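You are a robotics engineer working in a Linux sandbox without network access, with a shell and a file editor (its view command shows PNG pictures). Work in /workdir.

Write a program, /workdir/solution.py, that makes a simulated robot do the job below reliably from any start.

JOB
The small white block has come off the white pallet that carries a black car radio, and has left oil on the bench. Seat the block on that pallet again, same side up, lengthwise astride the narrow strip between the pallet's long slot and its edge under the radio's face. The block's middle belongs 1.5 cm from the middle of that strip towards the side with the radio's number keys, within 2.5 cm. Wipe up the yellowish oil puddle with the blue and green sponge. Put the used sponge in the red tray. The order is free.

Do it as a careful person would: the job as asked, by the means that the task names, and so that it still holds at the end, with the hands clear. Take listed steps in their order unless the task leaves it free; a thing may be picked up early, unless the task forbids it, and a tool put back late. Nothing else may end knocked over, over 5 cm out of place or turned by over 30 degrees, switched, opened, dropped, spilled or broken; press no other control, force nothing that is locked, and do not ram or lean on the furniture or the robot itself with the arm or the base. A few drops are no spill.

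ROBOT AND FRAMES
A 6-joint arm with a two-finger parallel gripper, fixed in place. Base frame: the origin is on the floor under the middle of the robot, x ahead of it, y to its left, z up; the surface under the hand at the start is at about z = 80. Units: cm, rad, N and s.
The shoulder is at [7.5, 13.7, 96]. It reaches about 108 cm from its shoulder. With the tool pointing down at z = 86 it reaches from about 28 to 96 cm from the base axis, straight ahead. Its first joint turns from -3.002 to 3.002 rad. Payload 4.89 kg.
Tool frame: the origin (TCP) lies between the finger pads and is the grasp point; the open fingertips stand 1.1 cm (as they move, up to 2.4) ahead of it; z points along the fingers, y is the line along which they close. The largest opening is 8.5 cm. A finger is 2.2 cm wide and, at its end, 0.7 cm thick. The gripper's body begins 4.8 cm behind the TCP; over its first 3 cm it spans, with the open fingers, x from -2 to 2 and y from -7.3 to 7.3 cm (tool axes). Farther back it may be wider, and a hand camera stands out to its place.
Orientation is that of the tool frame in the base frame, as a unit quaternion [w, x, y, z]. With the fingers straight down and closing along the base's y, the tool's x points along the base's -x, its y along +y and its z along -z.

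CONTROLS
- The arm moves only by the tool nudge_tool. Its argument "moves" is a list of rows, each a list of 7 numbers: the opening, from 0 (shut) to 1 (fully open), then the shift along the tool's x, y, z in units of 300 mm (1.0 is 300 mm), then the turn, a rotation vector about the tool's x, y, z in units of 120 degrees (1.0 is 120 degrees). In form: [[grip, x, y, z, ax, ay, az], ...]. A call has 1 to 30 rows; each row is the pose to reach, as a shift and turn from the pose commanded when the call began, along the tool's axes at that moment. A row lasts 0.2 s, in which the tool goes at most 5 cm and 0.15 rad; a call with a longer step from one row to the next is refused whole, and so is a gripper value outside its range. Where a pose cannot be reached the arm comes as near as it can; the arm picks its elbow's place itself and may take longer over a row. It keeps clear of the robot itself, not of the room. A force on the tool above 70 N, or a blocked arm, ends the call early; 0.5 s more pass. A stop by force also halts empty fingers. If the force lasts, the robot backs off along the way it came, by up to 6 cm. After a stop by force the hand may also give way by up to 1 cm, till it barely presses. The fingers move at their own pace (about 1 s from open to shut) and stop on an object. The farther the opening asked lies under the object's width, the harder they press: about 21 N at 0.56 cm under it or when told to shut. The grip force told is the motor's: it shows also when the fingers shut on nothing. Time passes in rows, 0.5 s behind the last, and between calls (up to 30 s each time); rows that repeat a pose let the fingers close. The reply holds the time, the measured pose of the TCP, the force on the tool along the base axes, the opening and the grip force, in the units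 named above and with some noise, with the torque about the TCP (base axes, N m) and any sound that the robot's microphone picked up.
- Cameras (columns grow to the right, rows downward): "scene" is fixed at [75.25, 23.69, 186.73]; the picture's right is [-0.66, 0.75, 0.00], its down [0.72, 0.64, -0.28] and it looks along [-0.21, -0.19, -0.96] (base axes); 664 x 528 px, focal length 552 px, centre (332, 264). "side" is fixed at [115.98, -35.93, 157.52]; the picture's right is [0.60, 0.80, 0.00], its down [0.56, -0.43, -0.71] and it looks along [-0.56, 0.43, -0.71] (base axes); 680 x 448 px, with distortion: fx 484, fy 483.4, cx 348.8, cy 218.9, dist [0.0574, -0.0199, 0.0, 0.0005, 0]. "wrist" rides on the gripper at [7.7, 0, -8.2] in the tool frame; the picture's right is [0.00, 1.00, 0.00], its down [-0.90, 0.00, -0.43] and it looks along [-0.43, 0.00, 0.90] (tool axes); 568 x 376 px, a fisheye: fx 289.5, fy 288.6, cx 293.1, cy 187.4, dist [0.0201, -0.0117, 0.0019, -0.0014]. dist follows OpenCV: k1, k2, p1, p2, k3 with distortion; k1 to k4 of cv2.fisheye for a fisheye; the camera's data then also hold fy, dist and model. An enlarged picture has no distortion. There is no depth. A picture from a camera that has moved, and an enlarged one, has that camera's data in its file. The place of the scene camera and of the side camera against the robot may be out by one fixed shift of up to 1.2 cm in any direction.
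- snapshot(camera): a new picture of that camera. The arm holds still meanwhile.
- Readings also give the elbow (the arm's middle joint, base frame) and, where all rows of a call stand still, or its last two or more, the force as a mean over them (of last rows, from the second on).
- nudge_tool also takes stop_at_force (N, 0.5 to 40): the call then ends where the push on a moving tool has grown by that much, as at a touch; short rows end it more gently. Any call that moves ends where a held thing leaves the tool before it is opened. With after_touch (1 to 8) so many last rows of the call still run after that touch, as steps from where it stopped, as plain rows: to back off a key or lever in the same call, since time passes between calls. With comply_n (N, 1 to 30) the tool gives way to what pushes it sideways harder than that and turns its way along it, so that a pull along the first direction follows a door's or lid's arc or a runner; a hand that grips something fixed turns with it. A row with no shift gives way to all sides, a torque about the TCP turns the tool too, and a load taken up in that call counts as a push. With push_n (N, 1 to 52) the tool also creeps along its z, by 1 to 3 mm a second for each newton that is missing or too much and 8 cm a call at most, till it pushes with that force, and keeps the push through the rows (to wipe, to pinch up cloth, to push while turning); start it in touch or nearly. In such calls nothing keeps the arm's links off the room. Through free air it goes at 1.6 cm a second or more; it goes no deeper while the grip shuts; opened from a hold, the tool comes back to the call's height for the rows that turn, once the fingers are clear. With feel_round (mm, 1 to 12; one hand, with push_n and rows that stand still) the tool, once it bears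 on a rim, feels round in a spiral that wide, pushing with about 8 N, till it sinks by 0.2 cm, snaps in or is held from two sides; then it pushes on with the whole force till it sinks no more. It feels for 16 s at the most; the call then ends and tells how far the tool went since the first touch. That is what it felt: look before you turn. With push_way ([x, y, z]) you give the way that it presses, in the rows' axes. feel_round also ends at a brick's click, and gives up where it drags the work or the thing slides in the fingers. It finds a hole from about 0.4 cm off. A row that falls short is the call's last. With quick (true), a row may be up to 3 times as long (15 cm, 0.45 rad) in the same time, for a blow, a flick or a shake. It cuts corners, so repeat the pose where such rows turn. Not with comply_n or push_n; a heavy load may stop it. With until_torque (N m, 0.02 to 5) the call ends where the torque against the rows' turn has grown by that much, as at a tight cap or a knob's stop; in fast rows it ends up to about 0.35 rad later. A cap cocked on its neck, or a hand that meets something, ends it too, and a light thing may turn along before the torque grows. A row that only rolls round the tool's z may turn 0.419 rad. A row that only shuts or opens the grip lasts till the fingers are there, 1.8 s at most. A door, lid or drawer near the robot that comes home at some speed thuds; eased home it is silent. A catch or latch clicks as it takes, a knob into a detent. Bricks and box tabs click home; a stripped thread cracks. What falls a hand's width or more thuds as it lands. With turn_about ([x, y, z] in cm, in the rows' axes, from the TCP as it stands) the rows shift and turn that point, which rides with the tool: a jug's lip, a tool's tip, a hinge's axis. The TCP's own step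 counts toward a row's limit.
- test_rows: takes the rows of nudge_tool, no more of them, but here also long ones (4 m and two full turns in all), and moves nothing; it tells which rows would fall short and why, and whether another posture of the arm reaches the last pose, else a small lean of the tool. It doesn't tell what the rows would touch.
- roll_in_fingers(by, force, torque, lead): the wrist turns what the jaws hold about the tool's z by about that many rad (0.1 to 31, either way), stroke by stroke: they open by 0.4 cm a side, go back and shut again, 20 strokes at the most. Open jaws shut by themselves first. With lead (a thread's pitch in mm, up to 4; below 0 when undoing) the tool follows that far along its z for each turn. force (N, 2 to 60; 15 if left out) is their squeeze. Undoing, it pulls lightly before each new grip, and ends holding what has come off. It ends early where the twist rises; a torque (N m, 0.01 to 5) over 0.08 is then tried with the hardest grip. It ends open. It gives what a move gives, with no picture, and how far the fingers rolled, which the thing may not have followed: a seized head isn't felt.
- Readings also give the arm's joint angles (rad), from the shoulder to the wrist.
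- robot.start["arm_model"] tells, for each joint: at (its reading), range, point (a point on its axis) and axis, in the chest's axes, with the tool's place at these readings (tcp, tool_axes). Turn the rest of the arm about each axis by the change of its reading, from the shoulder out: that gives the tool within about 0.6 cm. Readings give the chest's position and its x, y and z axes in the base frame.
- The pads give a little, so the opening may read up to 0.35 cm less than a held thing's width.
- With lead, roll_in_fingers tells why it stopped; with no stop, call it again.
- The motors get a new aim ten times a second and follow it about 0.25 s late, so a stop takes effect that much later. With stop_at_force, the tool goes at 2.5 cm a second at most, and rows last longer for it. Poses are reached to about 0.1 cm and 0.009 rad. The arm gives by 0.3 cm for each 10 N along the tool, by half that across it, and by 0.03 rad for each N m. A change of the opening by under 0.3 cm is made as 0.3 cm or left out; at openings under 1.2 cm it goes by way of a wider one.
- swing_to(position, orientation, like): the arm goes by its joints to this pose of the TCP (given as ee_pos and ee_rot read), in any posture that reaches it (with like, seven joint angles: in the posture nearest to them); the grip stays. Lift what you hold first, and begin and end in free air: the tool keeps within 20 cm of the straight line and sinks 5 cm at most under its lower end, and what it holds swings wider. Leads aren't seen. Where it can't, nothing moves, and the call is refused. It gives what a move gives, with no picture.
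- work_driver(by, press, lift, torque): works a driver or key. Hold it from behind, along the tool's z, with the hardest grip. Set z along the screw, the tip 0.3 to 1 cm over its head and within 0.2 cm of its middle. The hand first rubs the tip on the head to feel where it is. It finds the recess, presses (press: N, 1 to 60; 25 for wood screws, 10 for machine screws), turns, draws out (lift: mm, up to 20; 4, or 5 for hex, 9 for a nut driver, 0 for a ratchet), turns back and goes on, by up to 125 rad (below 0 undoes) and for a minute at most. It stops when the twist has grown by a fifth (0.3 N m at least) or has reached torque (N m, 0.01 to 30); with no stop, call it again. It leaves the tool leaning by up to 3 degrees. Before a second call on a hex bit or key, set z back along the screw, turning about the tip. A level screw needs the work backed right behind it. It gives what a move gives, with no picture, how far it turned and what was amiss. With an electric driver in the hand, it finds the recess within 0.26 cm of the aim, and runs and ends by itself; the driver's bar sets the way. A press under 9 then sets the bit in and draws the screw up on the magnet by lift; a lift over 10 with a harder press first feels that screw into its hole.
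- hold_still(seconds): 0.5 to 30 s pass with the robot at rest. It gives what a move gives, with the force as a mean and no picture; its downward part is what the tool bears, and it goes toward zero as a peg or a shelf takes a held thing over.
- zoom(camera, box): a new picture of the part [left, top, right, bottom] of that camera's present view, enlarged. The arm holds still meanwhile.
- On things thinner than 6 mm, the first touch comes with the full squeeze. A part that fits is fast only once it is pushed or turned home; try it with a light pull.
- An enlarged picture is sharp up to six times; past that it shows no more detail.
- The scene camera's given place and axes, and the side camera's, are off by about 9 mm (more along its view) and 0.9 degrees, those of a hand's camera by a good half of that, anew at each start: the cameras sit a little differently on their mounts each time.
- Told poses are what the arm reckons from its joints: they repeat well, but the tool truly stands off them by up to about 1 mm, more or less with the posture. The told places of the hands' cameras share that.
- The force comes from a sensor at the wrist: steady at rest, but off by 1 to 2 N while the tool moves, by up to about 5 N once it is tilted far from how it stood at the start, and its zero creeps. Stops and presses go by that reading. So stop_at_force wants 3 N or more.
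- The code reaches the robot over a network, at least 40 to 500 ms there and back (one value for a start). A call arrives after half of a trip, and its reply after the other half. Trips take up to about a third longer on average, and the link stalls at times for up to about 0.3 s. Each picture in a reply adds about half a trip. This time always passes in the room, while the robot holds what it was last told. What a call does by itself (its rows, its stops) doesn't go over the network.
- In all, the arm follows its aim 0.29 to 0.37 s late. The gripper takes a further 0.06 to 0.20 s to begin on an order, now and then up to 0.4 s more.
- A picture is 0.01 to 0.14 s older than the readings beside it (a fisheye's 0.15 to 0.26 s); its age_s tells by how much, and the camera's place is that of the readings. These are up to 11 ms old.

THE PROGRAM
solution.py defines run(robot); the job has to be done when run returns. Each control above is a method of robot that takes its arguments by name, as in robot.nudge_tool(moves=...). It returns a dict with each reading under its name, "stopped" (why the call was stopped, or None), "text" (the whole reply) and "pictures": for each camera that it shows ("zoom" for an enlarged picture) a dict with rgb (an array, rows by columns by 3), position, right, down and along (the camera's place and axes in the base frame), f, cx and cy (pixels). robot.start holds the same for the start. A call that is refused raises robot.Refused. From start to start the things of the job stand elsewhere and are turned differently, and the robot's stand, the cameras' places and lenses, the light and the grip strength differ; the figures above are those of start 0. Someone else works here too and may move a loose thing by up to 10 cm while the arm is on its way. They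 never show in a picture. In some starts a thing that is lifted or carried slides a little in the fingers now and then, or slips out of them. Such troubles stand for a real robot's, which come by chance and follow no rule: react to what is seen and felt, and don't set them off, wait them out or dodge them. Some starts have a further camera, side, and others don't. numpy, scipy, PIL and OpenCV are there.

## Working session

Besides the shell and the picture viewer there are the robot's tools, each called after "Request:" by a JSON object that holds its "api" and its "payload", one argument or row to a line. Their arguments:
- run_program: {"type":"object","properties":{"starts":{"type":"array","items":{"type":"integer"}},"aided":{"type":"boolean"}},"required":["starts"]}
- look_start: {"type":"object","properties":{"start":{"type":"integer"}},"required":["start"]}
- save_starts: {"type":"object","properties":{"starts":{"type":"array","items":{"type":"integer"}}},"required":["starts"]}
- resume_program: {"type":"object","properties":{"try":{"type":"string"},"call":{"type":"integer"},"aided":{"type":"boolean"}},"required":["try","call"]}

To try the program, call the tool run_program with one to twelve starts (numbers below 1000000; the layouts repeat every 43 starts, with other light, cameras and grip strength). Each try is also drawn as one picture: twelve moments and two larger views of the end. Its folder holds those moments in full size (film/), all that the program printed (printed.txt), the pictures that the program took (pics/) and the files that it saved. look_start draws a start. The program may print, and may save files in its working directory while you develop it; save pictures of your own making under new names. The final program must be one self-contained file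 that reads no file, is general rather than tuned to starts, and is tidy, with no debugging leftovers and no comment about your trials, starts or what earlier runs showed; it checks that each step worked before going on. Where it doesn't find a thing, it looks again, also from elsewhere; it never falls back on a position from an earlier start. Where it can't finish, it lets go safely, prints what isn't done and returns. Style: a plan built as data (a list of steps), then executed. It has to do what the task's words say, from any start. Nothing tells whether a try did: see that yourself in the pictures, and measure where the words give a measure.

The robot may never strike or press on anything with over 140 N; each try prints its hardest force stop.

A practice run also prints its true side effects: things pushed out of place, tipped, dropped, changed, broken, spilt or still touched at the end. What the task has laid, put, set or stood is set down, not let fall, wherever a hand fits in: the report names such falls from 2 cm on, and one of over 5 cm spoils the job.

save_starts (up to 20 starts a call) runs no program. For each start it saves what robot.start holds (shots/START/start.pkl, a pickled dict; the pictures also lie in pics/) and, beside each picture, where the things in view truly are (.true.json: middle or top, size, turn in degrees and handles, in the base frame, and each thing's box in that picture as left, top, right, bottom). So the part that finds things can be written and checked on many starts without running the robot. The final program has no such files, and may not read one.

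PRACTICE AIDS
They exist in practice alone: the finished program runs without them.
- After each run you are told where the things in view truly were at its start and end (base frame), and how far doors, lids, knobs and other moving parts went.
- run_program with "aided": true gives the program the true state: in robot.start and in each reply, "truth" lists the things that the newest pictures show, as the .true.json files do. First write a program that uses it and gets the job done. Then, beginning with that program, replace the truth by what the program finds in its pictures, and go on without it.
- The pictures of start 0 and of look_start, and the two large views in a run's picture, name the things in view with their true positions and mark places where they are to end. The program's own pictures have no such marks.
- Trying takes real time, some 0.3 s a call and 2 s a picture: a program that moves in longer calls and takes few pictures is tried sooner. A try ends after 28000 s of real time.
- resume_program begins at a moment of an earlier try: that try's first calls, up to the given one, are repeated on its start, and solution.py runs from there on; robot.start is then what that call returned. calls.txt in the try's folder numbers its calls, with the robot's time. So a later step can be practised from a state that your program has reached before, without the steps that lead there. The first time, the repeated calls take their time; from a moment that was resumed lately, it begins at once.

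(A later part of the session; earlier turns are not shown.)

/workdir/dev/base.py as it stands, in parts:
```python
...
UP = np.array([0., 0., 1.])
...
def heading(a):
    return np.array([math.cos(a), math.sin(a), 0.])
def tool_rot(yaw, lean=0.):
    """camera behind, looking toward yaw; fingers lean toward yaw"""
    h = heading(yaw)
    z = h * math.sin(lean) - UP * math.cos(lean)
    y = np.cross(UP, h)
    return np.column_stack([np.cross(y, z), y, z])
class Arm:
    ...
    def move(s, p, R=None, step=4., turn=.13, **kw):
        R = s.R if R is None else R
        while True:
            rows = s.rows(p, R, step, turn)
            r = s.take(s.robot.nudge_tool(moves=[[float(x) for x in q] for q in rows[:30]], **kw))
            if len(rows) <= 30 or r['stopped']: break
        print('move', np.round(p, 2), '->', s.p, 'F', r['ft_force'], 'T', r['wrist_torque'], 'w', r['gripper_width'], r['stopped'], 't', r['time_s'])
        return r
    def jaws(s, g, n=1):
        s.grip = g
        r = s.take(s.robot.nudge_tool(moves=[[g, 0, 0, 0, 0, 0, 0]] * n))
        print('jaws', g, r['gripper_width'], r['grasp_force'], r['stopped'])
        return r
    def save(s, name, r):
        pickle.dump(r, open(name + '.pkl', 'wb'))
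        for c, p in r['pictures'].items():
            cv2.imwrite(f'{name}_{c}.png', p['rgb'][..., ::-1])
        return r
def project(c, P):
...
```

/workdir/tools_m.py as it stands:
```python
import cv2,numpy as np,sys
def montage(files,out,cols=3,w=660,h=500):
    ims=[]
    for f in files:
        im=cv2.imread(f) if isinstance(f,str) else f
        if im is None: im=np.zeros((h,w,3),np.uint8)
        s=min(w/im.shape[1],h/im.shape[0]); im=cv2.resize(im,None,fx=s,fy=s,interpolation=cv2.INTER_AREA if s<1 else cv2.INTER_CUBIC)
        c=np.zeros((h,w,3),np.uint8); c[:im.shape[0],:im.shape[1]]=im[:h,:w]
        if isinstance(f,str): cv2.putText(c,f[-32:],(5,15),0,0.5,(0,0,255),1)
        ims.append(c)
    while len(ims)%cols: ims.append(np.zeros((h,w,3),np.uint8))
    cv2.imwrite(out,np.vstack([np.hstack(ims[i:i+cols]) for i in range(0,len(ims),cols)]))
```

```bash
cd /workdir; ls runs/002_start0 runs/002_start0/pics; head -c 3000 runs/002_start0/printed.txt; cat runs/002_start0/calls.txt | head -30; python3 -c "
from tools_m import *
d='runs/002_start0/'
montage([d+n+'z_zoom.png' for n in ['s0','s1','s2','b0','b1','b2','g0','g1','g2']],'tmp/a.png',w=600,h=570)"
```

```text
runs/002_start0:
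b0.pkl
b0_wrist.png
b0z.pkl
b0z_zoom.png
b1.pkl
b1_wrist.png
b1z.pkl
b1z_zoom.png
b2.pkl
b2_wrist.png
b2z.pkl
b2z_zoom.png
calls.txt
film
film.png
g0.pkl
g0_wrist.png
g0z.pkl
g0z_zoom.png
g1.pkl
g1_wrist.png
g1z.pkl
g1z_zoom.png
g2.pkl
g2_wrist.png
g2z.pkl
g2z_zoom.png
pics
printed.txt
s0.pkl
s0_side.png
s0z.pkl
s0z_zoom.png
s1.pkl
s1_side.png
s1z.pkl
s1z_zoom.png
s2.pkl
s2_scene.png
s2z.pkl
s2z_zoom.png
solution.py

runs/002_start0/pics:
000_scene.json
000_scene.png
000_side.json
000_side.png
000_wrist.json
000_wrist.png
001_side.json
001_side.png
002_zoom.json
002_zoom.png
003_side.json
003_side.png
004_zoom.json
004_zoom.png
005_scene.json
005_scene.png
006_zoom.json
006_zoom.png
008_wrist.json
008_wrist.png
009_zoom.json
009_zoom.png
012_wrist.json
012_wrist.png
013_zoom.json
013_zoom.png
015_wrist.json
015_wrist.png
016_zoom.json
016_zoom.png
019_wrist.json
019_wrist.png
020_zoom.json
020_zoom.png
022_wrist.json
022_wrist.png
023_zoom.json
023_zoom.png
025_wrist.json
025_wrist.png
026_zoom.json
026_zoom.png
8.06 times; it has an f, cx and cy of its own
{'position': array([115.98, -35.93, 157.52]), 'right': array([0.6039, 0.7971, 0.    ]), 'down': array([ 0.5631, -0.4266, -0.7078]), 'along': array([-0.5642,  0.4274, -0.7064]), 'f': 3901.8, 'cx': -127.0, 'cy': -708.0, 'age_s': 0.086} (449, 680, 3)
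5.36 times; it has an f, cx and cy of its own
{'position': array([115.98, -35.93, 157.52]), 'right': array([0.6039, 0.7971, 0.    ]), 'down': array([ 0.5631, -0.4266, -0.7078]), 'along': array([-0.5642,  0.4274, -0.7064]), 'f': 2593.6, 'cx': -409.9, 'cy': -281.9, 'age_s': 0.074} (449, 680, 3)
5.53 times; it has an f, cx and cy of its own
{'position': array([ 75.25,  23.69, 186.73]), 'right': array([-0.6636,  0.748 ,  0.    ]), 'down': array([ 0.7176,  0.6366, -0.2824]), 'along': array([-0.2112, -0.1874, -0.9593]), 'f': 3052.0, 'cx': 802.3, 'cy': -853.7, 'age_s': 0.095} (528, 664, 3)
move [76.9 -3.1 94.9] -> [76.87 -3.17 94.86] F [-1.6, 1.3, -1.1] T [-0.2, -0.28, -0.04] w 8.51 None t 3.9
time_s: 3.9
ee_pos: [76.87, -3.17, 94.86]
ee_rot: [0.146, -0.146, 0.978, 0.022]
ft_force: [-1.6, 1.3, -1.1]
wrist_torque: [-0.2, -0.28, -0.04]
gripper_width: 8.51
grasp_force: 0.1
joint angles: [-0.291, 0.456, 0.0, 1.609, 2.314, 1.407, -0.569]
elbow: [24.09, -4.68, 134.21]
joints allow a turn about the tool's z of: [3.491, -2.443]
chest position: [0.01, -0.0, 96.01]
chest axes: [[1.0, -0.0001, -0.0001], [0.0001, 1.0, 0.0], [0.0001, 0.0, 1.0]] dict_keys(['stopped', 'text', 'time_s', 'ee_pos', 'ee_rot', 'ft_force', 'wrist_torque', 'gripper_width', 'grasp_force', 'joint angles', 'elbow', "joints allow a turn about the tool's z of", 'chest position', 'chest axes', 'truth', 'pictures']) []
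4.62 times; it has an f, cx and cy of its own
{'position': array([ 67.52,  -6.11, 100.4 ]), 'right': array([-0.2932,  0.956 , -0.0013]), 'down': array([0.703 , 0.2165, 0.6774]), 'along': array([ 0.6479,  0.1978, -0.7356]), 'f': 1336.9, 'cx': 201.7, 'cy': 256.6, 'age_s': 0.253} (568, 568, 3)
move [80.81 -7.12 88.9 ] -> [80.83 -7.09 88.96] F [-1.9, 1.2, -2.9] T [0.0, -0.34, -0.13] w 8.51 None t 6.7
4.58 times; it has an f, cx and cy of its own
{'position': array([ 75.99, -16.68,  92.38]), 'right': array([-0.8922,  0.4518,  0.001 ]), 'down': array([0.2652, 0.522 , 0.8106]), 'along': array([ 0.3657,  0.7235, -0.5856]), 'f': 1327.0, 'cx': 289.1, 'cy': 151.9, 'age_s': 0.246} (568, 568, 3)
move [76.88  4.99 88.9 ] -> [76.93  4.99 88.87] F [-1.7, 1.4, -1.0] T [-0.22, -0.32, 0.01] w 8.51 None t 10.6
4.58 times; it has an f, cx and cy of its own
{'position': array([67.34,  9.75, 92.22]), 'right': array([ 4.522e-01,  8.919e-01, -8.000e-04]), 'down': array([ 0.516 , -0.2608,  0.8159]), 'along': array([ 0.7275, -0.3694, -0.5781]), 'f': 1327.0, 'cx': 284.4, 'cy': 156.9, 'age_s': 0.238} (568, 568, 3)
move [87.16 13.26 94.  ] -> [87.13 13.27 93.98] F [-1.4, 0.8, -2.2] T [-0.06, -0.28, -0.04] w 8.51 None t 13.9
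2.35 times; it has an f, cx and cy of its own
{'position': array([80.18,  6.24, 99.46]), 'right': arra1 0.1 s snapshot
2 0.4 s zoom
3 0.6 s snapshot
4 0.8 s zoom
5 1.1 s snapshot
6 1.4 s zoom
7 3.9 s nudge_tool
8 4.0 s snapshot
9 4.3 s zoom
10 6.7 s nudge_tool
11 6.9 s snapshot
12 7.1 s zoom
13 10.6 s nudge_tool
14 10.8 s snapshot
15 11.0 s zoom
16 13.9 s nudge_tool
17 14.1 s snapshot
18 14.3 s zoom
19 15.6 s nudge_tool
20 15.8 s snapshot
21 16.0 s zoom
22 17.5 s nudge_tool
23 17.7 s snapshot
24 17.9 s zoom
25 19.6 s nudge_tool
```

View /workdir/tmp/a.png

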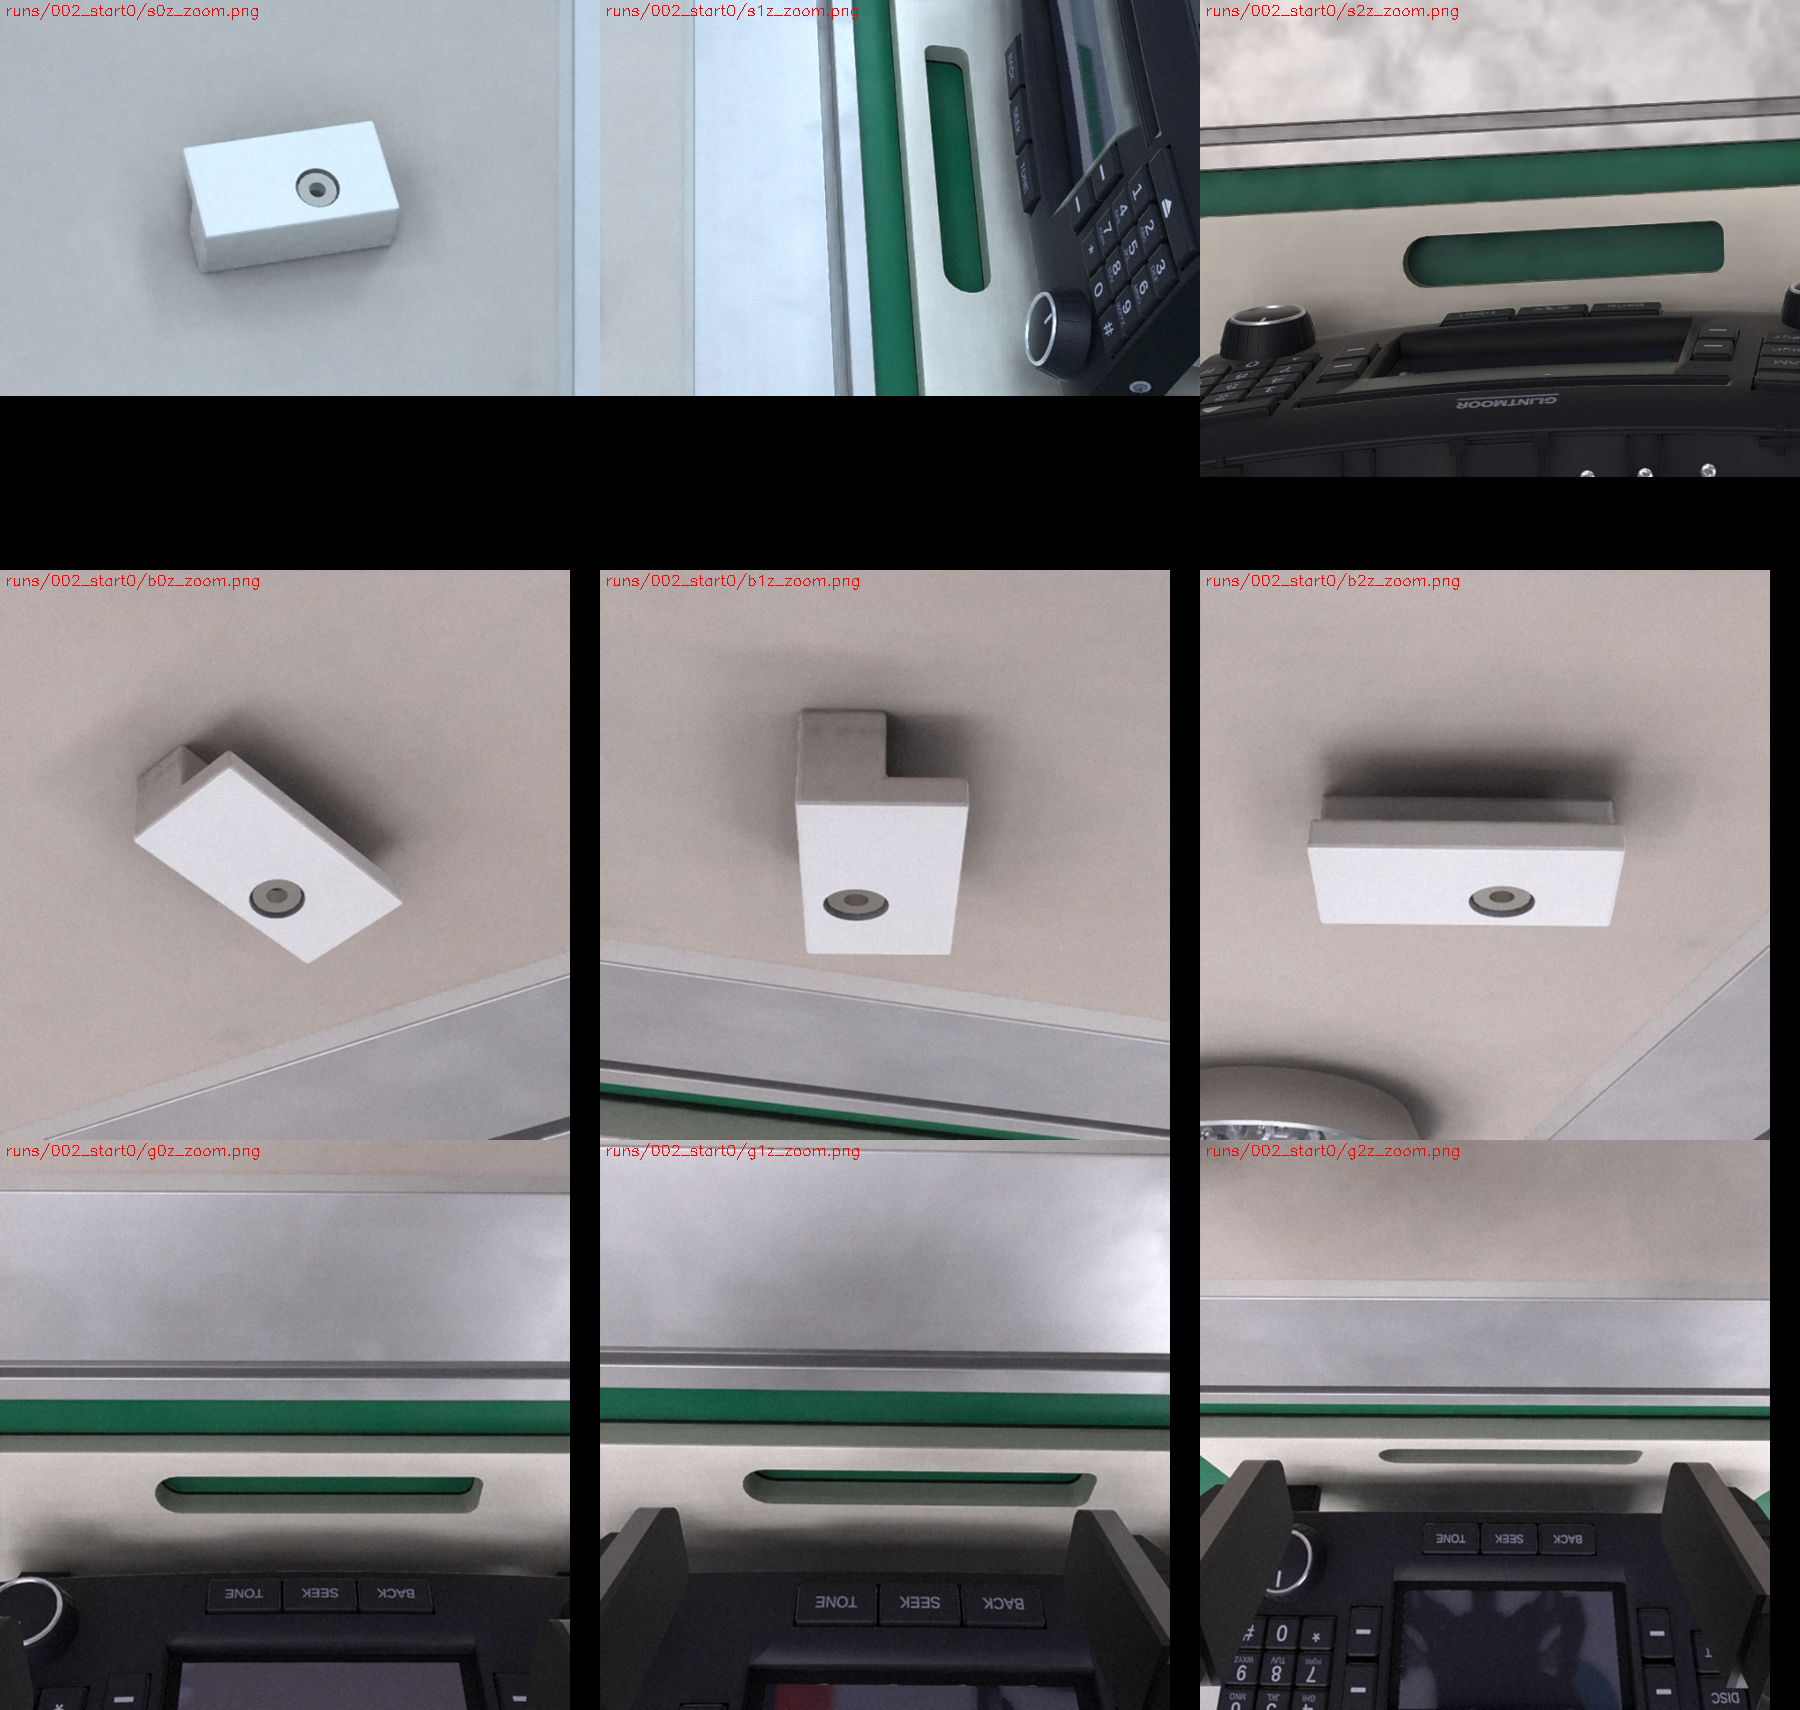

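```bash
cd /workdir; python3 -c "
import cv2,numpy as np
d='runs/002_start0/'
ims=[]
for n,(y0,y1) in dict(g0=(30,400),g1=(190,400),g2=(130,350)).items():
    im=cv2.imread(d+n+'z_zoom.png')[y0:y1]; im=cv2.resize(im,None,fx=2,fy=2,interpolation=cv2.INTER_CUBIC)
    for y in range((y0//10+1)*10,y1,10):
        cv2.line(im,(0,(y-y0)*2+1),(14,(y-y0)*2+1),(0,0,255)); 
        if y%20==0: cv2.putText(im,str(y),(16,(y-y0)*2+4),0,0.4,(0,0,255))
    ims.append(im)
cv2.imwrite('tmp/a.png',np.vstack(ims))
for n,cols in dict(g0=(290,340),g1=(290,340),g2=(290,340)).items():
    im=cv2.imread(d+n+'z_zoom.png').astype(float)[:,cols[0]:cols[1]].mean(1)
    g=np.linalg.norm(im[2:]-im[:-2],axis=1)
    print(n,[(i+1,int(g[i])) for i in range(1,420) if g[i]>g[i-1] and g[i]>=g[i+1] and g[i]>18])
"
```

```text
g0 [(34, 20), (50, 48), (52, 70), (55, 19), (220, 66), (225, 33), (227, 71), (237, 125), (239, 50), (259, 151), (291, 46), (294, 106), (312, 127), (335, 227), (350, 59), (353, 105), (372, 107), (384, 19), (391, 19)]
g1 [(9, 50), (11, 61), (14, 19), (209, 92), (213, 23), (216, 32), (227, 113), (250, 129), (281, 43), (285, 105), (306, 91), (330, 197), (338, 54), (341, 95), (364, 124), (376, 23), (381, 21)]
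g2 [(156, 68), (158, 80), (160, 55), (246, 134), (253, 147), (255, 37), (264, 153), (273, 84), (277, 107), (298, 151), (308, 211), (322, 133), (329, 56), (341, 30), (371, 42), (382, 32), (393, 49), (396, 28), (398, 24), (401, 52), (409, 30), (412, 70), (414, 39)]
```

View /workdir/tmp/a.png

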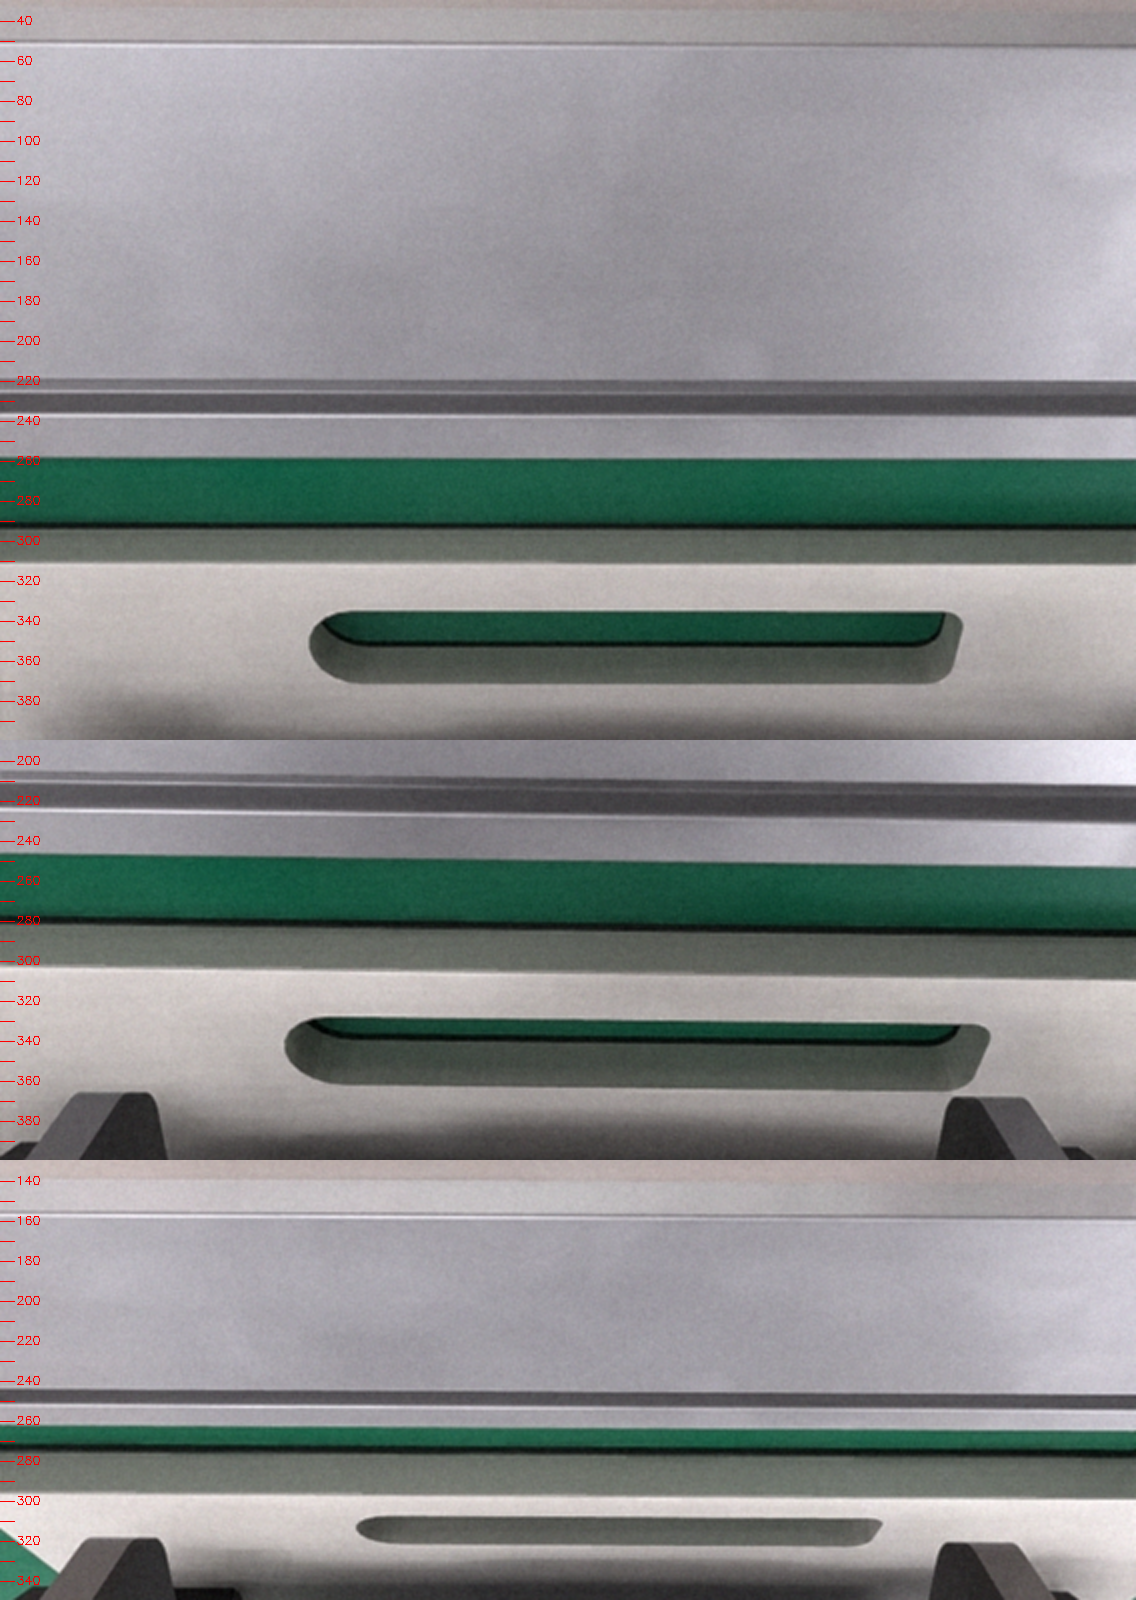

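```bash
cd /workdir; cat > dev/geo1.py <<'E'
import sys; sys.path.insert(0,'dev')
from base import *
from scipy.optimize import least_squares
d='runs/002_start0/'
def load(n):
    r=pickle.load(open(d+n+'z.pkl','rb')); c=r['pictures']['zoom']; q=r['ee_rot']
    return c,np.array(r['ee_pos']),Rot.from_quat([q[1],q[2],q[3],q[0]]).as_matrix()
V={n:load(n) for n in 'b0 b1 b2 g0 g1 g2'.split()}
def cor(n,x):
    c=dict(V[n][0]); M=np.column_stack([c['right'],c['down'],c['along']])
    c['position']=c['position']+M@x[:3]; M=M@Rot.from_rotvec(x[3:6]).as_matrix()
    c['right'],c['down'],c['along']=M.T; return c
obs={'b0':[(231,198),(402,333),(308,393),(135,270)],'b1':[(197,234),(368,236),(351,384),(208,383)],'b2':[(109,278),(424,280),(410,356),(122,352)]}
def corners(x):
    a=math.radians(63)+x[8]; u=heading(a); v=heading(a+math.pi/2); c=np.array([84.9+x[6],0.9+x[7],81.8])
    return [c+u*i*(2.5-x[9])+v*j*(1.3-x[9]) for i in(-1,1) for j in (-1,1)]
lines={'rail0':(51,10,157),'railedge':(259,250,264),'palbot':(294,285,277),'paltop':(312,306,298),'slotnear':(335,330,308),'slotfar':(372,364,322),'groove':(220,209,246),'groove2':(237,227,253)}
g=np.array([90.7,16.8,0]); n=heading(math.pi/4); t=heading(3*math.pi/4)
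def res(x):
    r=[]
    for k,ps in obs.items():
        c=cor(k,x); P=np.array([project(c,q) for q in corners(x)])
        for p in ps:
            p=np.array(p)/1.0035; i=np.argmin(np.linalg.norm(P-p,axis=1)); r+=list(P[i]-p)
    for j,(k,vs) in enumerate(lines.items()):
        for nm,v in zip(['g0','g1','g2'],vs):
            c=cor(nm,x); P=g+n*x[10+2*j]+UP*x[11+2*j]
            a,b=project(c,P-3*t),project(c,P+3*t)
            r.append(a[1]+(b[1]-a[1])*(315-a[0])/(b[0]-a[0])-v)
    r+=list(x[:3]/.5)+list(x[3:6]/.01)+list(x[6:8]/.04)+[x[8]/.005]
    return np.array(r)
x0=np.zeros(10+2*len(lines)); x0[11::2]=80
s=least_squares(res,x0); x=s.x
print(np.round(x[:10],3)); print(np.round(s.fun,1))
for j,k in enumerate(lines): print(k,np.round(x[10+2*j:12+2*j],2))
def hit(c,u,v,z):
    w=c['along']+c['right']*(u-c['cx'])/c['f']+c['down']*(v-c['cy'])/c['f']; return c['position']+w*(z-c['position'][2])/w[2]
z=x[17]
for nm,ps in {'g0':[(154.5,352),(481,342)],'g1':[(142,343),(495,337)],'g2':[(178,314),(441,311)]}.items():
    print(nm,[np.round([(hit(cor(nm,x),*p,z)-g)@n,(hit(cor(nm,x),*p,z)-g)@t],2) for p in ps])
# block end profile
c=cor('b1',x); u=heading(math.radians(63)); v=heading(math.radians(153)); c0=np.array([84.9+x[6],.9+x[7],80])
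for p in [(202,141),(285,142),(287,207),(367,209),(368,236),(197,234)]:
    w=c['along']+c['right']*(p[0]/1.0035-c['cx'])/c['f']+c['down']*(p[1]/1.0035-c['cy'])/c['f']
    s_=((c0-2.5*u-c['position'])@u)/(w@u); P=c['position']+w*s_-c0; print(np.round([P@v,P[2]],2))
P=hit(c,256/1.0035,335/1.0035,81.8)-c0; print('screw',P@u,P@v)
E
python3 dev/geo1.py
```

```text
Traceback (most recent call last):
  File "/workdir/dev/geo1.py", line 8, in <module>
    V={n:load(n) for n in 'b0 b1 b2 g0 g1 g2'.split()}
         ~~~~^^^
  File "/workdir/dev/geo1.py", line 6, in load
    r=pickle.load(open(d+n+'z.pkl','rb')); c=r['pictures']['zoom']; q=r['ee_rot']
                                                                      ~^^^^^^^^^^
KeyError: 'ee_rot'
```

```bash
cd /workdir; python3 -c "
import pickle
for n in ['g0','g0z']:
    r=pickle.load(open('runs/002_start0/'+n+'.pkl','rb')); print(r.keys(), r['text'])
"; sed -i "s/; q=r\['ee_rot'\]//; s/return c,np.array(r\['ee_pos'\]).*/return c,/" dev/geo1.py; python3 dev/geo1.py
```

```text
dict_keys(['stopped', 'text', 'taken', 'truth', 'pictures']) taken
dict_keys(['stopped', 'text', '2.35 times; it has an f, cx and cy of its own', 'truth', 'pictures']) 2.35 times; it has an f, cx and cy of its own
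[ 0.051  0.256  0.084  0.004  0.006 -0.008 -0.136 -0.096 -0.004  0.026]
[-1.2 -0.3  1.4 -0.3  0.3  0.2 -0.8  0.3  0.4  0.5 -0.6  0.4 -1.1  0.
  0.3 -0.3  0.1 -1.   0.8  0.7 -0.2 -0.6  0.7  0.2  0.3 -0.2 -0.  -0.1
  0.1 -0.   0.2 -0.2  0.1 -0.3  0.4 -0.1  0.4 -0.4  0.2  0.2 -0.2  0.1
 -0.1  0.1 -0.  -0.1  0.1 -0.   0.1  0.5  0.2  0.4  0.6 -0.8 -3.4 -2.4
 -0.8]
rail0 [-8.29 80.37]
railedge [-1.59 80.43]
palbot [5.000e-02 8.023e+01]
paltop [8.000e-02 8.118e+01]
slotnear [ 1.12 81.23]
slotfar [ 2.97 81.19]
groove [-3.1  80.44]
groove2 [-2.41 80.37]
g0 [array([ 1.98, -4.63]), array([1.45, 7.16])]
g1 [array([ 1.97, -4.65]), array([1.41, 7.15])]
g2 [array([ 2.05, -4.61]), array([1.47, 7.2 ])]
[-1.26  0.07]
[0.04 0.08]
[0.08 1.3 ]
[1.29 1.33]
[1.29 1.81]
[-1.27  1.8 ]
screw 0.6544521419358666 -0.41113150538278825
```

```bash
cd /workdir; python3 - <<'E'
import pickle
for i in range(0,20,2):
    d=pickle.load(open(f'shots/{i}/start.pkl','rb')); w=d['pictures']['wrist']; print(w['cx'],w['cy'],w['fy'],w['dist'], d['pictures']['scene']['rgb'].shape, d['pictures']['side'].get('model'))
E
grep -o '"name": "sponge".\{200\}' shots/10/pics/000_scene.true.json
cat dev/base.py > solution.py; cat >> solution.py <<'E'

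def run(robot):
    A = Arm(robot)
    T = {t['name']: t for t in robot.start['truth']}
    b = np.array(T['small white edge block']['centre']); by = math.radians(T['small white edge block']['yaw'])
    g = np.array(T['pallet front edge']['top']); gy = math.radians(T['pallet front edge']['yaw']) + math.pi / 2
    cams = robot.start['pictures']
    def zoom(name, cam, P, w):
        c = cams[cam]
        if cam == 'wrist':
            r = robot.snapshot(camera=cam); c = r['pictures'][cam]; A.save(name, r)
        u, v = project(c, P)
        try:
            r = robot.zoom(camera=cam, box=[int(u - w), int(v - w * .7), int(u + w), int(v + w * .7)]); A.save(name + 'z', r)
            print([t for t in r['truth'] if 'block' in t['name'] or 'sponge' in t['name']])
        except robot.Refused as e: print('refused', e)
    lip = by + math.pi / 2
    print('lip', lip)
    # turn the block first
    R = tool_rot(lip - math.pi, 0.)
    def tcp(foot, R, n, z):
        h = np.cross(R[:, 1], UP)
        return foot + h * n + UP * z - 2.1 * R[:, 2]
    foot = np.array([b[0], b[1], 80.])
    A.jaws(.8)
    A.move(tcp(foot, R, .3, 8), R)
    zoom('h0', 'side', A.p + UP * 8, 110)
    A.move(tcp(foot, R, .3, .5), R, step=2)
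    A.jaws(.5)
    zoom('h1', 'wrist', b, 70)
    A.move(A.p + UP * 2, R, step=1)
    R = tool_rot(gy - math.pi, 0.)
    A.move(A.p, tool_rot(lip - math.pi - 1, 0))
    foot = np.array([75., 2, 80])
    A.move(tcp(foot, R, .3, 2.5), R)
    A.move(tcp(foot, R, .3, .3), R, step=.3, stop_at_force=4)
    A.jaws(.8)
    A.move(A.p + UP * 10, R)
    A.move(A.p, tool_rot(gy - math.pi / 2, 0))
    R = tool_rot(gy, .3)
    A.move(tcp(foot, R, -.55, 7), R)
    zoom('h2', 'wrist', foot, 70)
    A.move(tcp(foot, R, -.55, 1.1), R, step=1.5)
    zoom('h3', 'wrist', foot + UP, 70)
    A.jaws(.5)
    zoom('h4', 'wrist', foot + UP, 70)
    A.move(A.p + UP * 5, R, step=2)
    zoom('h5', 'wrist', A.p + 2.5 * R[:, 2], 70)
    A.move(tcp(g, R, -.55 - .15, 1.1 + 4), R, step=2)
    A.move(tcp(g, R, -.55 - .15, 1.1 + 1.6), R, step=1)
    zoom('h6', 'wrist', A.p + 2.5 * R[:, 2], 90)
    zoom('h7', 'side', A.p + UP * 8, 110)
    A.move(tcp(g, R, -.55 - .15, .7), R, step=.1, stop_at_force=4)
    zoom('h8', 'wrist', A.p + 2.5 * R[:, 2], 90)
    zoom('h9', 'side', g, 40)
    A.jaws(.8)
    A.move(A.p - 6 * R[:, 2], R, step=2)
    zoom('h10', 'wrist', g, 70)
    zoom('h11', 'side', g, 40)
    A.move(g - 12 * heading(gy) + 20 * UP, R)
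E
```

```text
293.1 187.4 288.6 [ 0.0201 -0.0117  0.0019 -0.0014] (528, 664, 3) radial
293.1 187.4 288.6 [ 0.0201 -0.0117  0.0019 -0.0014] (528, 664, 3) radial
293.1 187.4 288.6 [ 0.0201 -0.0117  0.0019 -0.0014] (528, 664, 3) radial
293.1 187.4 288.6 [ 0.0201 -0.0117  0.0019 -0.0014] (528, 664, 3) radial
293.1 187.4 288.6 [ 0.0201 -0.0117  0.0019 -0.0014] (528, 664, 3) radial
293.1 187.4 288.6 [ 0.0201 -0.0117  0.0019 -0.0014] (528, 664, 3) radial
293.1 187.4 288.6 [ 0.0201 -0.0117  0.0019 -0.0014] (528, 664, 3) radial
293.1 187.4 288.6 [ 0.0201 -0.0117  0.0019 -0.0014] (528, 664, 3) radial
293.1 187.4 288.6 [ 0.0201 -0.0117  0.0019 -0.0014] (528, 664, 3) radial
293.1 187.4 288.6 [ 0.0201 -0.0117  0.0019 -0.0014] (528, 664, 3) radial
"name": "sponge", "centre": [75.3, 23.9, 81.8], "corners": [[80.7, 24.3, 80.8], [73.0, 28.8, 80.7], [69.9, 23.5, 82.8], [77.6, 19.0, 82.9]], "top_z": 83.6, "box": [450, 164, 489, 208]}, {"name": "reject tray", "centr
```

Request:
{"api": "run_program", "payload": {
  "starts": [0],
  "aided": true
}}

```text
start 0: the program ran to its end; ended at 47 s after 41 calls; force stops 0; side effects: sponge was laid on the spill, not wiped over it; picture: runs/003_start0/film.png
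truly, at the start (base frame, cm): small white edge block middle [84.9, 0.9, 80.9], turned 63.0 degrees; pallet front edge top [90.7, 16.8, 80.0], turned -45.0 degrees; sponge middle [40.2, 12.0, 81.6]; reject tray middle [73.2, -20.3, 82.7], turned 4.0 degrees; scan button middle [46.9, 28.8, 82.6], slid to -0.0 (shut 0.0, open 0.2); yellow code scanner middle [47.7, 27.9, 81.3], turned -45.0 degrees; radio power key middle [87.0, 28.5, 93.6], slid to -0.0 (shut 0.0, open 0.1); radio fm key middle [86.2, 29.1, 92.0], slid to -0.0 (shut 0.0, open 0.1); radio am key middle [87.4, 27.6, 92.0], slid to -0.0 (shut 0.0, open 0.1); radio aux key middle [86.0, 29.0, 90.4], slid to -0.0 (shut 0.0, open 0.1); radio disc key middle [87.3, 27.5, 90.4], slid to -0.0 (shut 0.0, open 0.1); radio mute key middle [85.8, 28.8, 88.8], slid to -0.0 (shut 0.0, open 0.1); radio upper left soft key middle [88.9, 25.5, 90.2], slid to -0.0 (shut 0.0, open 0.1); radio test key middle [87.1, 27.3, 88.8], slid to -0.0 (shut 0.0, open 0.1); radio lower left soft key middle [88.7, 25.3, 88.1], slid to -0.0 (shut 0.0, open 0.1); radio volume knob middle [85.7, 27.4, 85.5], turned to 0.0 degrees (shut 0.0, open 270.0)
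truly, at the end (base frame, cm): small white edge block middle [91.2, 17.3, 82.1], turned -43.0 degrees; pallet front edge top [90.7, 16.8, 80.0], turned -45.0 degrees; sponge middle [40.2, 12.0, 81.6]; reject tray middle [73.2, -20.3, 82.7], turned 4.0 degrees; radio upper right soft key middle [97.6, 16.8, 90.2], slid to -0.0 (shut 0.0, open 0.1); radio number one key middle [99.3, 15.7, 92.1], slid to -0.0 (shut 0.0, open 0.1); radio eject key middle [100.6, 14.9, 93.6], slid to -0.0 (shut 0.0, open 0.1); radio number four key middle [99.2, 15.6, 90.8], slid to -0.0 (shut 0.0, open 0.1); radio number two key middle [100.5, 14.7, 92.1], slid to -0.0 (shut 0.0, open 0.1); radio upper left soft key middle [88.9, 25.5, 90.2], slid to -0.0 (shut 0.0, open 0.1); radio lower right soft key middle [97.4, 16.6, 88.1], slid to -0.0 (shut 0.0, open 0.1); radio number seven key middle [99.1, 15.4, 89.5], slid to -0.0 (shut 0.0, open 0.1); radio number five key middle [100.3, 14.6, 90.8], slid to -0.0 (shut 0.0, open 0.1); radio am key middle [87.4, 27.6, 92.0], slid to -0.0 (shut 0.0, open 0.1); radio star key middle [98.9, 15.3, 88.2], slid to -0.0 (shut 0.0, open 0.1); radio number three key middle [101.6, 13.8, 92.1], slid to -0.0 (shut 0.0, open 0.1)
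truly, parts that move: scan button slides from 0 (shut) to 2 (open) mm: -0 at the start, -0 to -0 on the way, -0 at the end; radio power key slides from 0 (shut) to 1 (open) mm: -0 at the start, -0 to -0 on the way, -0 at the end; radio fm key slides from 0 (shut) to 1 (open) mm: -0 at the start, -0 to -0 on the way, -0 at the end; radio am key slides from 0 (shut) to 1 (open) mm: -0 at the start, -0 to -0 on the way, -0 at the end; radio aux key slides from 0 (shut) to 1 (open) mm: -0 at the start, -0 to -0 on the way, -0 at the end; radio disc key slides from 0 (shut) to 1 (open) mm: -0 at the start, -0 to -0 on the way, -0 at the end; radio mute key slides from 0 (shut) to 1 (open) mm: -0 at the start, -0 to -0 on the way, -0 at the end; radio upper left soft key slides from 0 (shut) to 1 (open) mm: -0 at the start, -0 to -0 on the way, -0 at the end
96 87.15] F [-1.8, 0.1, -1.5] T [-0.01, -0.31, -0.04] w 5.03 None t 36.2
move [89.77 15.87 84.71] -> [89.8  15.86 84.73] F [-1.8, 1.0, -1.3] T [-0.12, -0.31, -0.04] w 5.03 None t 37.6
[{'name': 'small white edge block', 'centre': [91.2, 17.3, 82.5], 'size': [5.0, 2.6, 1.8], 'yaw': -42.0, 'tilt': 0, 'foot_top_z': [81.6, 83.4]}, {'name': 'sponge', 'centre': [40.2, 12.0, 81.6], 'corners': [[42.8, 16.7, 80.3], [34.8, 12.7, 82.9], [37.5, 7.3, 80.3], [45.5, 11.4, 80.3]], 'top_z': 83.2}]
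[{'name': 'small white edge block', 'centre': [91.2, 17.3, 82.5], 'size': [5.0, 2.6, 1.8], 'yaw': -42.0, 'tilt': 0, 'foot_top_z': [81.6, 83.4]}, {'name': 'sponge', 'centre': [40.2, 12.0, 81.6], 'corners': [[42.8, 16.7, 80.3], [34.8, 12.7, 82.9], [37.5, 7.3, 80.3], [45.5, 11.4, 80.3]], 'top_z': 83.2}]
move [89.77 15.87 82.71] -> [89.79 15.86 84.29] F [-1.2, 0.1, 0.4] T [-0.04, -0.22, -0.02] w 5.03 stopped in row 9: the force on the tool changed by as much as was asked; the commanded pose now lies on the row's line, as far along as the tool got t 40.8
[{'name': 'small white edge block', 'centre': [91.2, 17.3, 82.1], 'size': [5.0, 2.6, 1.8], 'yaw': -43.0, 'tilt': 0, 'foot_top_z': [81.2, 83.0]}, {'name': 'sponge', 'centre': [40.2, 12.0, 81.6], 'corners': [[42.8, 16.7, 80.3], [34.8, 12.7, 82.9], [37.5, 7.3, 80.3], [45.5, 11.4, 80.3]], 'top_z': 83.2}]
[{'name': 'small white edge block', 'centre': [91.2, 17.3, 82.1], 'size': [5.0, 2.6, 1.8], 'yaw': -43.0, 'tilt': 0, 'foot_top_z': [81.2, 83.0]}, {'name': 'sponge', 'centre': [40.2, 12.0, 81.6], 'corners': [[42.8, 16.7, 80.3], [34.8, 12.7, 82.9], [37.5, 7.3, 80.3], [45.5, 11.4, 80.3]], 'top_z': 83.2}]
jaws 0.8 6.85 0.0 None
move [88.54 14.61 90.02] -> [88.53 14.57 90.05] F [-1.7, 0.4, -1.6] T [-0.01, -0.3, -0.05] w 6.85 None t 44.5
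[{'name': 'small white edge block', 'centre': [91.2, 17.3, 82.1], 'size': [5.0, 2.6, 1.8], 'yaw': -43.0, 'tilt': 0, 'foot_top_z': [81.2, 83.0]}, {'name': 'sponge', 'centre': [40.2, 12.0, 81.6], 'corners': [[42.8, 16.7, 80.3], [34.8, 12.7, 82.9], [37.5, 7.3, 80.3], [45.5, 11.4, 80.3]], 'top_z': 83.2}]
[{'name': 'small white edge block', 'centre': [91.2, 17.3, 82.1], 'size': [5.0, 2.6, 1.8], 'yaw': -43.0, 'tilt': 0, 'foot_top_z': [81.2, 83.0]}, {'name': 'sponge', 'centre': [40.2, 12.0, 81.6], 'corners': [[42.8, 16.7, 80.3], [34.8, 12.7, 82.9], [37.5, 7.3, 80.3], [45.5, 11.4, 80.3]], 'top_z': 83.2}]
move [ 82.21   8.31 100.  ] -> [ 82.22   8.23 100.03] F [-1.4, 0.3, -1.6] T [-0.02, -0.26, -0.04] w 6.85 None t 46.8
```

```bash
cd /workdir; sed -E "s/, \{'name': 'sponge'.*//; s/'size'.*1.8\], //; s/'name': 'small white edge block', //" runs/003_start0/printed.txt | cut -c1-170; python3 -c "
from tools_m import *
d='runs/003_start0/'
montage([d+n+'z_zoom.png' for n in ['h0','h7','h9','h1','h3','h4','h6','h8','h10']],'tmp/a.png',w=560,h=480)"
```

```text
lip 2.670353755551324
jaws 0.8 6.85 0.0 None
move [85.17  0.76 90.1 ] -> [85.16  0.74 90.05] F [0.7, 0.5, -0.8] T [-0.08, 0.09, 0.01] w 6.85 None t 4.0
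[{'centre': [84.9, 0.9, 80.9], 'yaw': 63.0, 'tilt': 0, 'foot_top_z': [80.0, 81.8]}
move [85.17  0.76 82.6 ] -> [85.19  0.75 82.65] F [-0.6, 0.3, 1.1] T [-0.03, -0.09, 0.02] w 6.85 None t 5.8
jaws 0.5 5.0 21.0 None
[{'centre': [84.9, 0.9, 80.9], 'yaw': 63.0, 'tilt': 0, 'foot_top_z': [80.0, 81.8]}
move [85.19  0.75 84.68] -> [85.19  0.76 84.59] F [0.2, -0.4, -0.1] T [0.06, 0.04, -0.01] w 5.0 None t 10.0
move [85.19  0.76 84.59] -> [85.18  0.77 84.61] F [0.7, -1.3, 0.2] T [0.18, 0.1, 0.0] w 5.0 None t 12.4
move [74.79  1.79 84.6 ] -> [74.84  1.87 84.64] F [-0.2, 0.0, -0.2] T [0.01, -0.02, 0.0] w 4.25 stopped in row 7: the held thing left the tool; the commanded pose is now 
move [74.79  1.79 82.4 ] -> [74.83  1.87 84.04] F [-0.1, -0.3, 1.6] T [0.05, -0.01, 0.02] w 4.25 stopped in row 4: the force on the tool changed by as much as was asked; 
jaws 0.8 6.85 0.1 None
move [74.83  1.87 94.04] -> [74.78  1.88 94.05] F [0.3, -0.2, -1.2] T [0.02, 0.05, 0.0] w 6.85 None t 19.2
move [74.78  1.88 94.05] -> [74.79  1.89 94.05] F [0.3, 0.7, 0.7] T [-0.08, 0.03, 0.0] w 6.85 None t 22.6
move [74.17  1.17 89.01] -> [74.22  1.17 89.05] F [-1.7, 0.5, -1.1] T [-0.06, -0.28, -0.02] w 6.85 None t 26.0
[{'centre': [75.7, 2.4, 80.9], 'yaw': -42.0, 'tilt': 0, 'foot_top_z': [80.0, 81.8]}
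move [74.17  1.17 83.11] -> [74.14  1.24 83.05] F [-0.9, 0.5, -0.3] T [-0.09, -0.16, -0.02] w 6.85 None t 28.1
[{'centre': [75.7, 2.4, 80.9], 'yaw': -42.0, 'tilt': 0, 'foot_top_z': [80.0, 81.8]}
jaws 0.5 5.03 20.6 None
[{'centre': [75.5, 2.6, 80.9], 'yaw': -43.0, 'tilt': 0, 'foot_top_z': [80.0, 81.8]}
move [74.12  1.21 88.09] -> [74.12  1.21 88.06] F [-0.9, 0.9, -2.5] T [-0.08, -0.21, -0.03] w 5.03 None t 32.7
[{'centre': [75.5, 2.6, 85.9], 'yaw': -42.0, 'tilt': 0, 'foot_top_z': [85.0, 86.8]}
move [89.77 15.87 87.11] -> [89.76 15.96 87.15] F [-1.8, 0.1, -1.5] T [-0.01, -0.31, -0.04] w 5.03 None t 36.2
move [89.77 15.87 84.71] -> [89.8  15.86 84.73] F [-1.8, 1.0, -1.3] T [-0.12, -0.31, -0.04] w 5.03 None t 37.6
[{'centre': [91.2, 17.3, 82.5], 'yaw': -42.0, 'tilt': 0, 'foot_top_z': [81.6, 83.4]}
[{'centre': [91.2, 17.3, 82.5], 'yaw': -42.0, 'tilt': 0, 'foot_top_z': [81.6, 83.4]}
move [89.77 15.87 82.71] -> [89.79 15.86 84.29] F [-1.2, 0.1, 0.4] T [-0.04, -0.22, -0.02] w 5.03 stopped in row 9: the force on the tool changed by as much as was asked;
[{'centre': [91.2, 17.3, 82.1], 'yaw': -43.0, 'tilt': 0, 'foot_top_z': [81.2, 83.0]}
[{'centre': [91.2, 17.3, 82.1], 'yaw': -43.0, 'tilt': 0, 'foot_top_z': [81.2, 83.0]}
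jaws 0.8 6.85 0.0 None
move [88.54 14.61 90.02] -> [88.53 14.57 90.05] F [-1.7, 0.4, -1.6] T [-0.01, -0.3, -0.05] w 6.85 None t 44.5
[{'centre': [91.2, 17.3, 82.1], 'yaw': -43.0, 'tilt': 0, 'foot_top_z': [81.2, 83.0]}
[{'centre': [91.2, 17.3, 82.1], 'yaw': -43.0, 'tilt': 0, 'foot_top_z': [81.2, 83.0]}
move [ 82.21   8.31 100.  ] -> [ 82.22   8.23 100.03] F [-1.4, 0.3, -1.6] T [-0.02, -0.26, -0.04] w 6.85 None t 46.8
```

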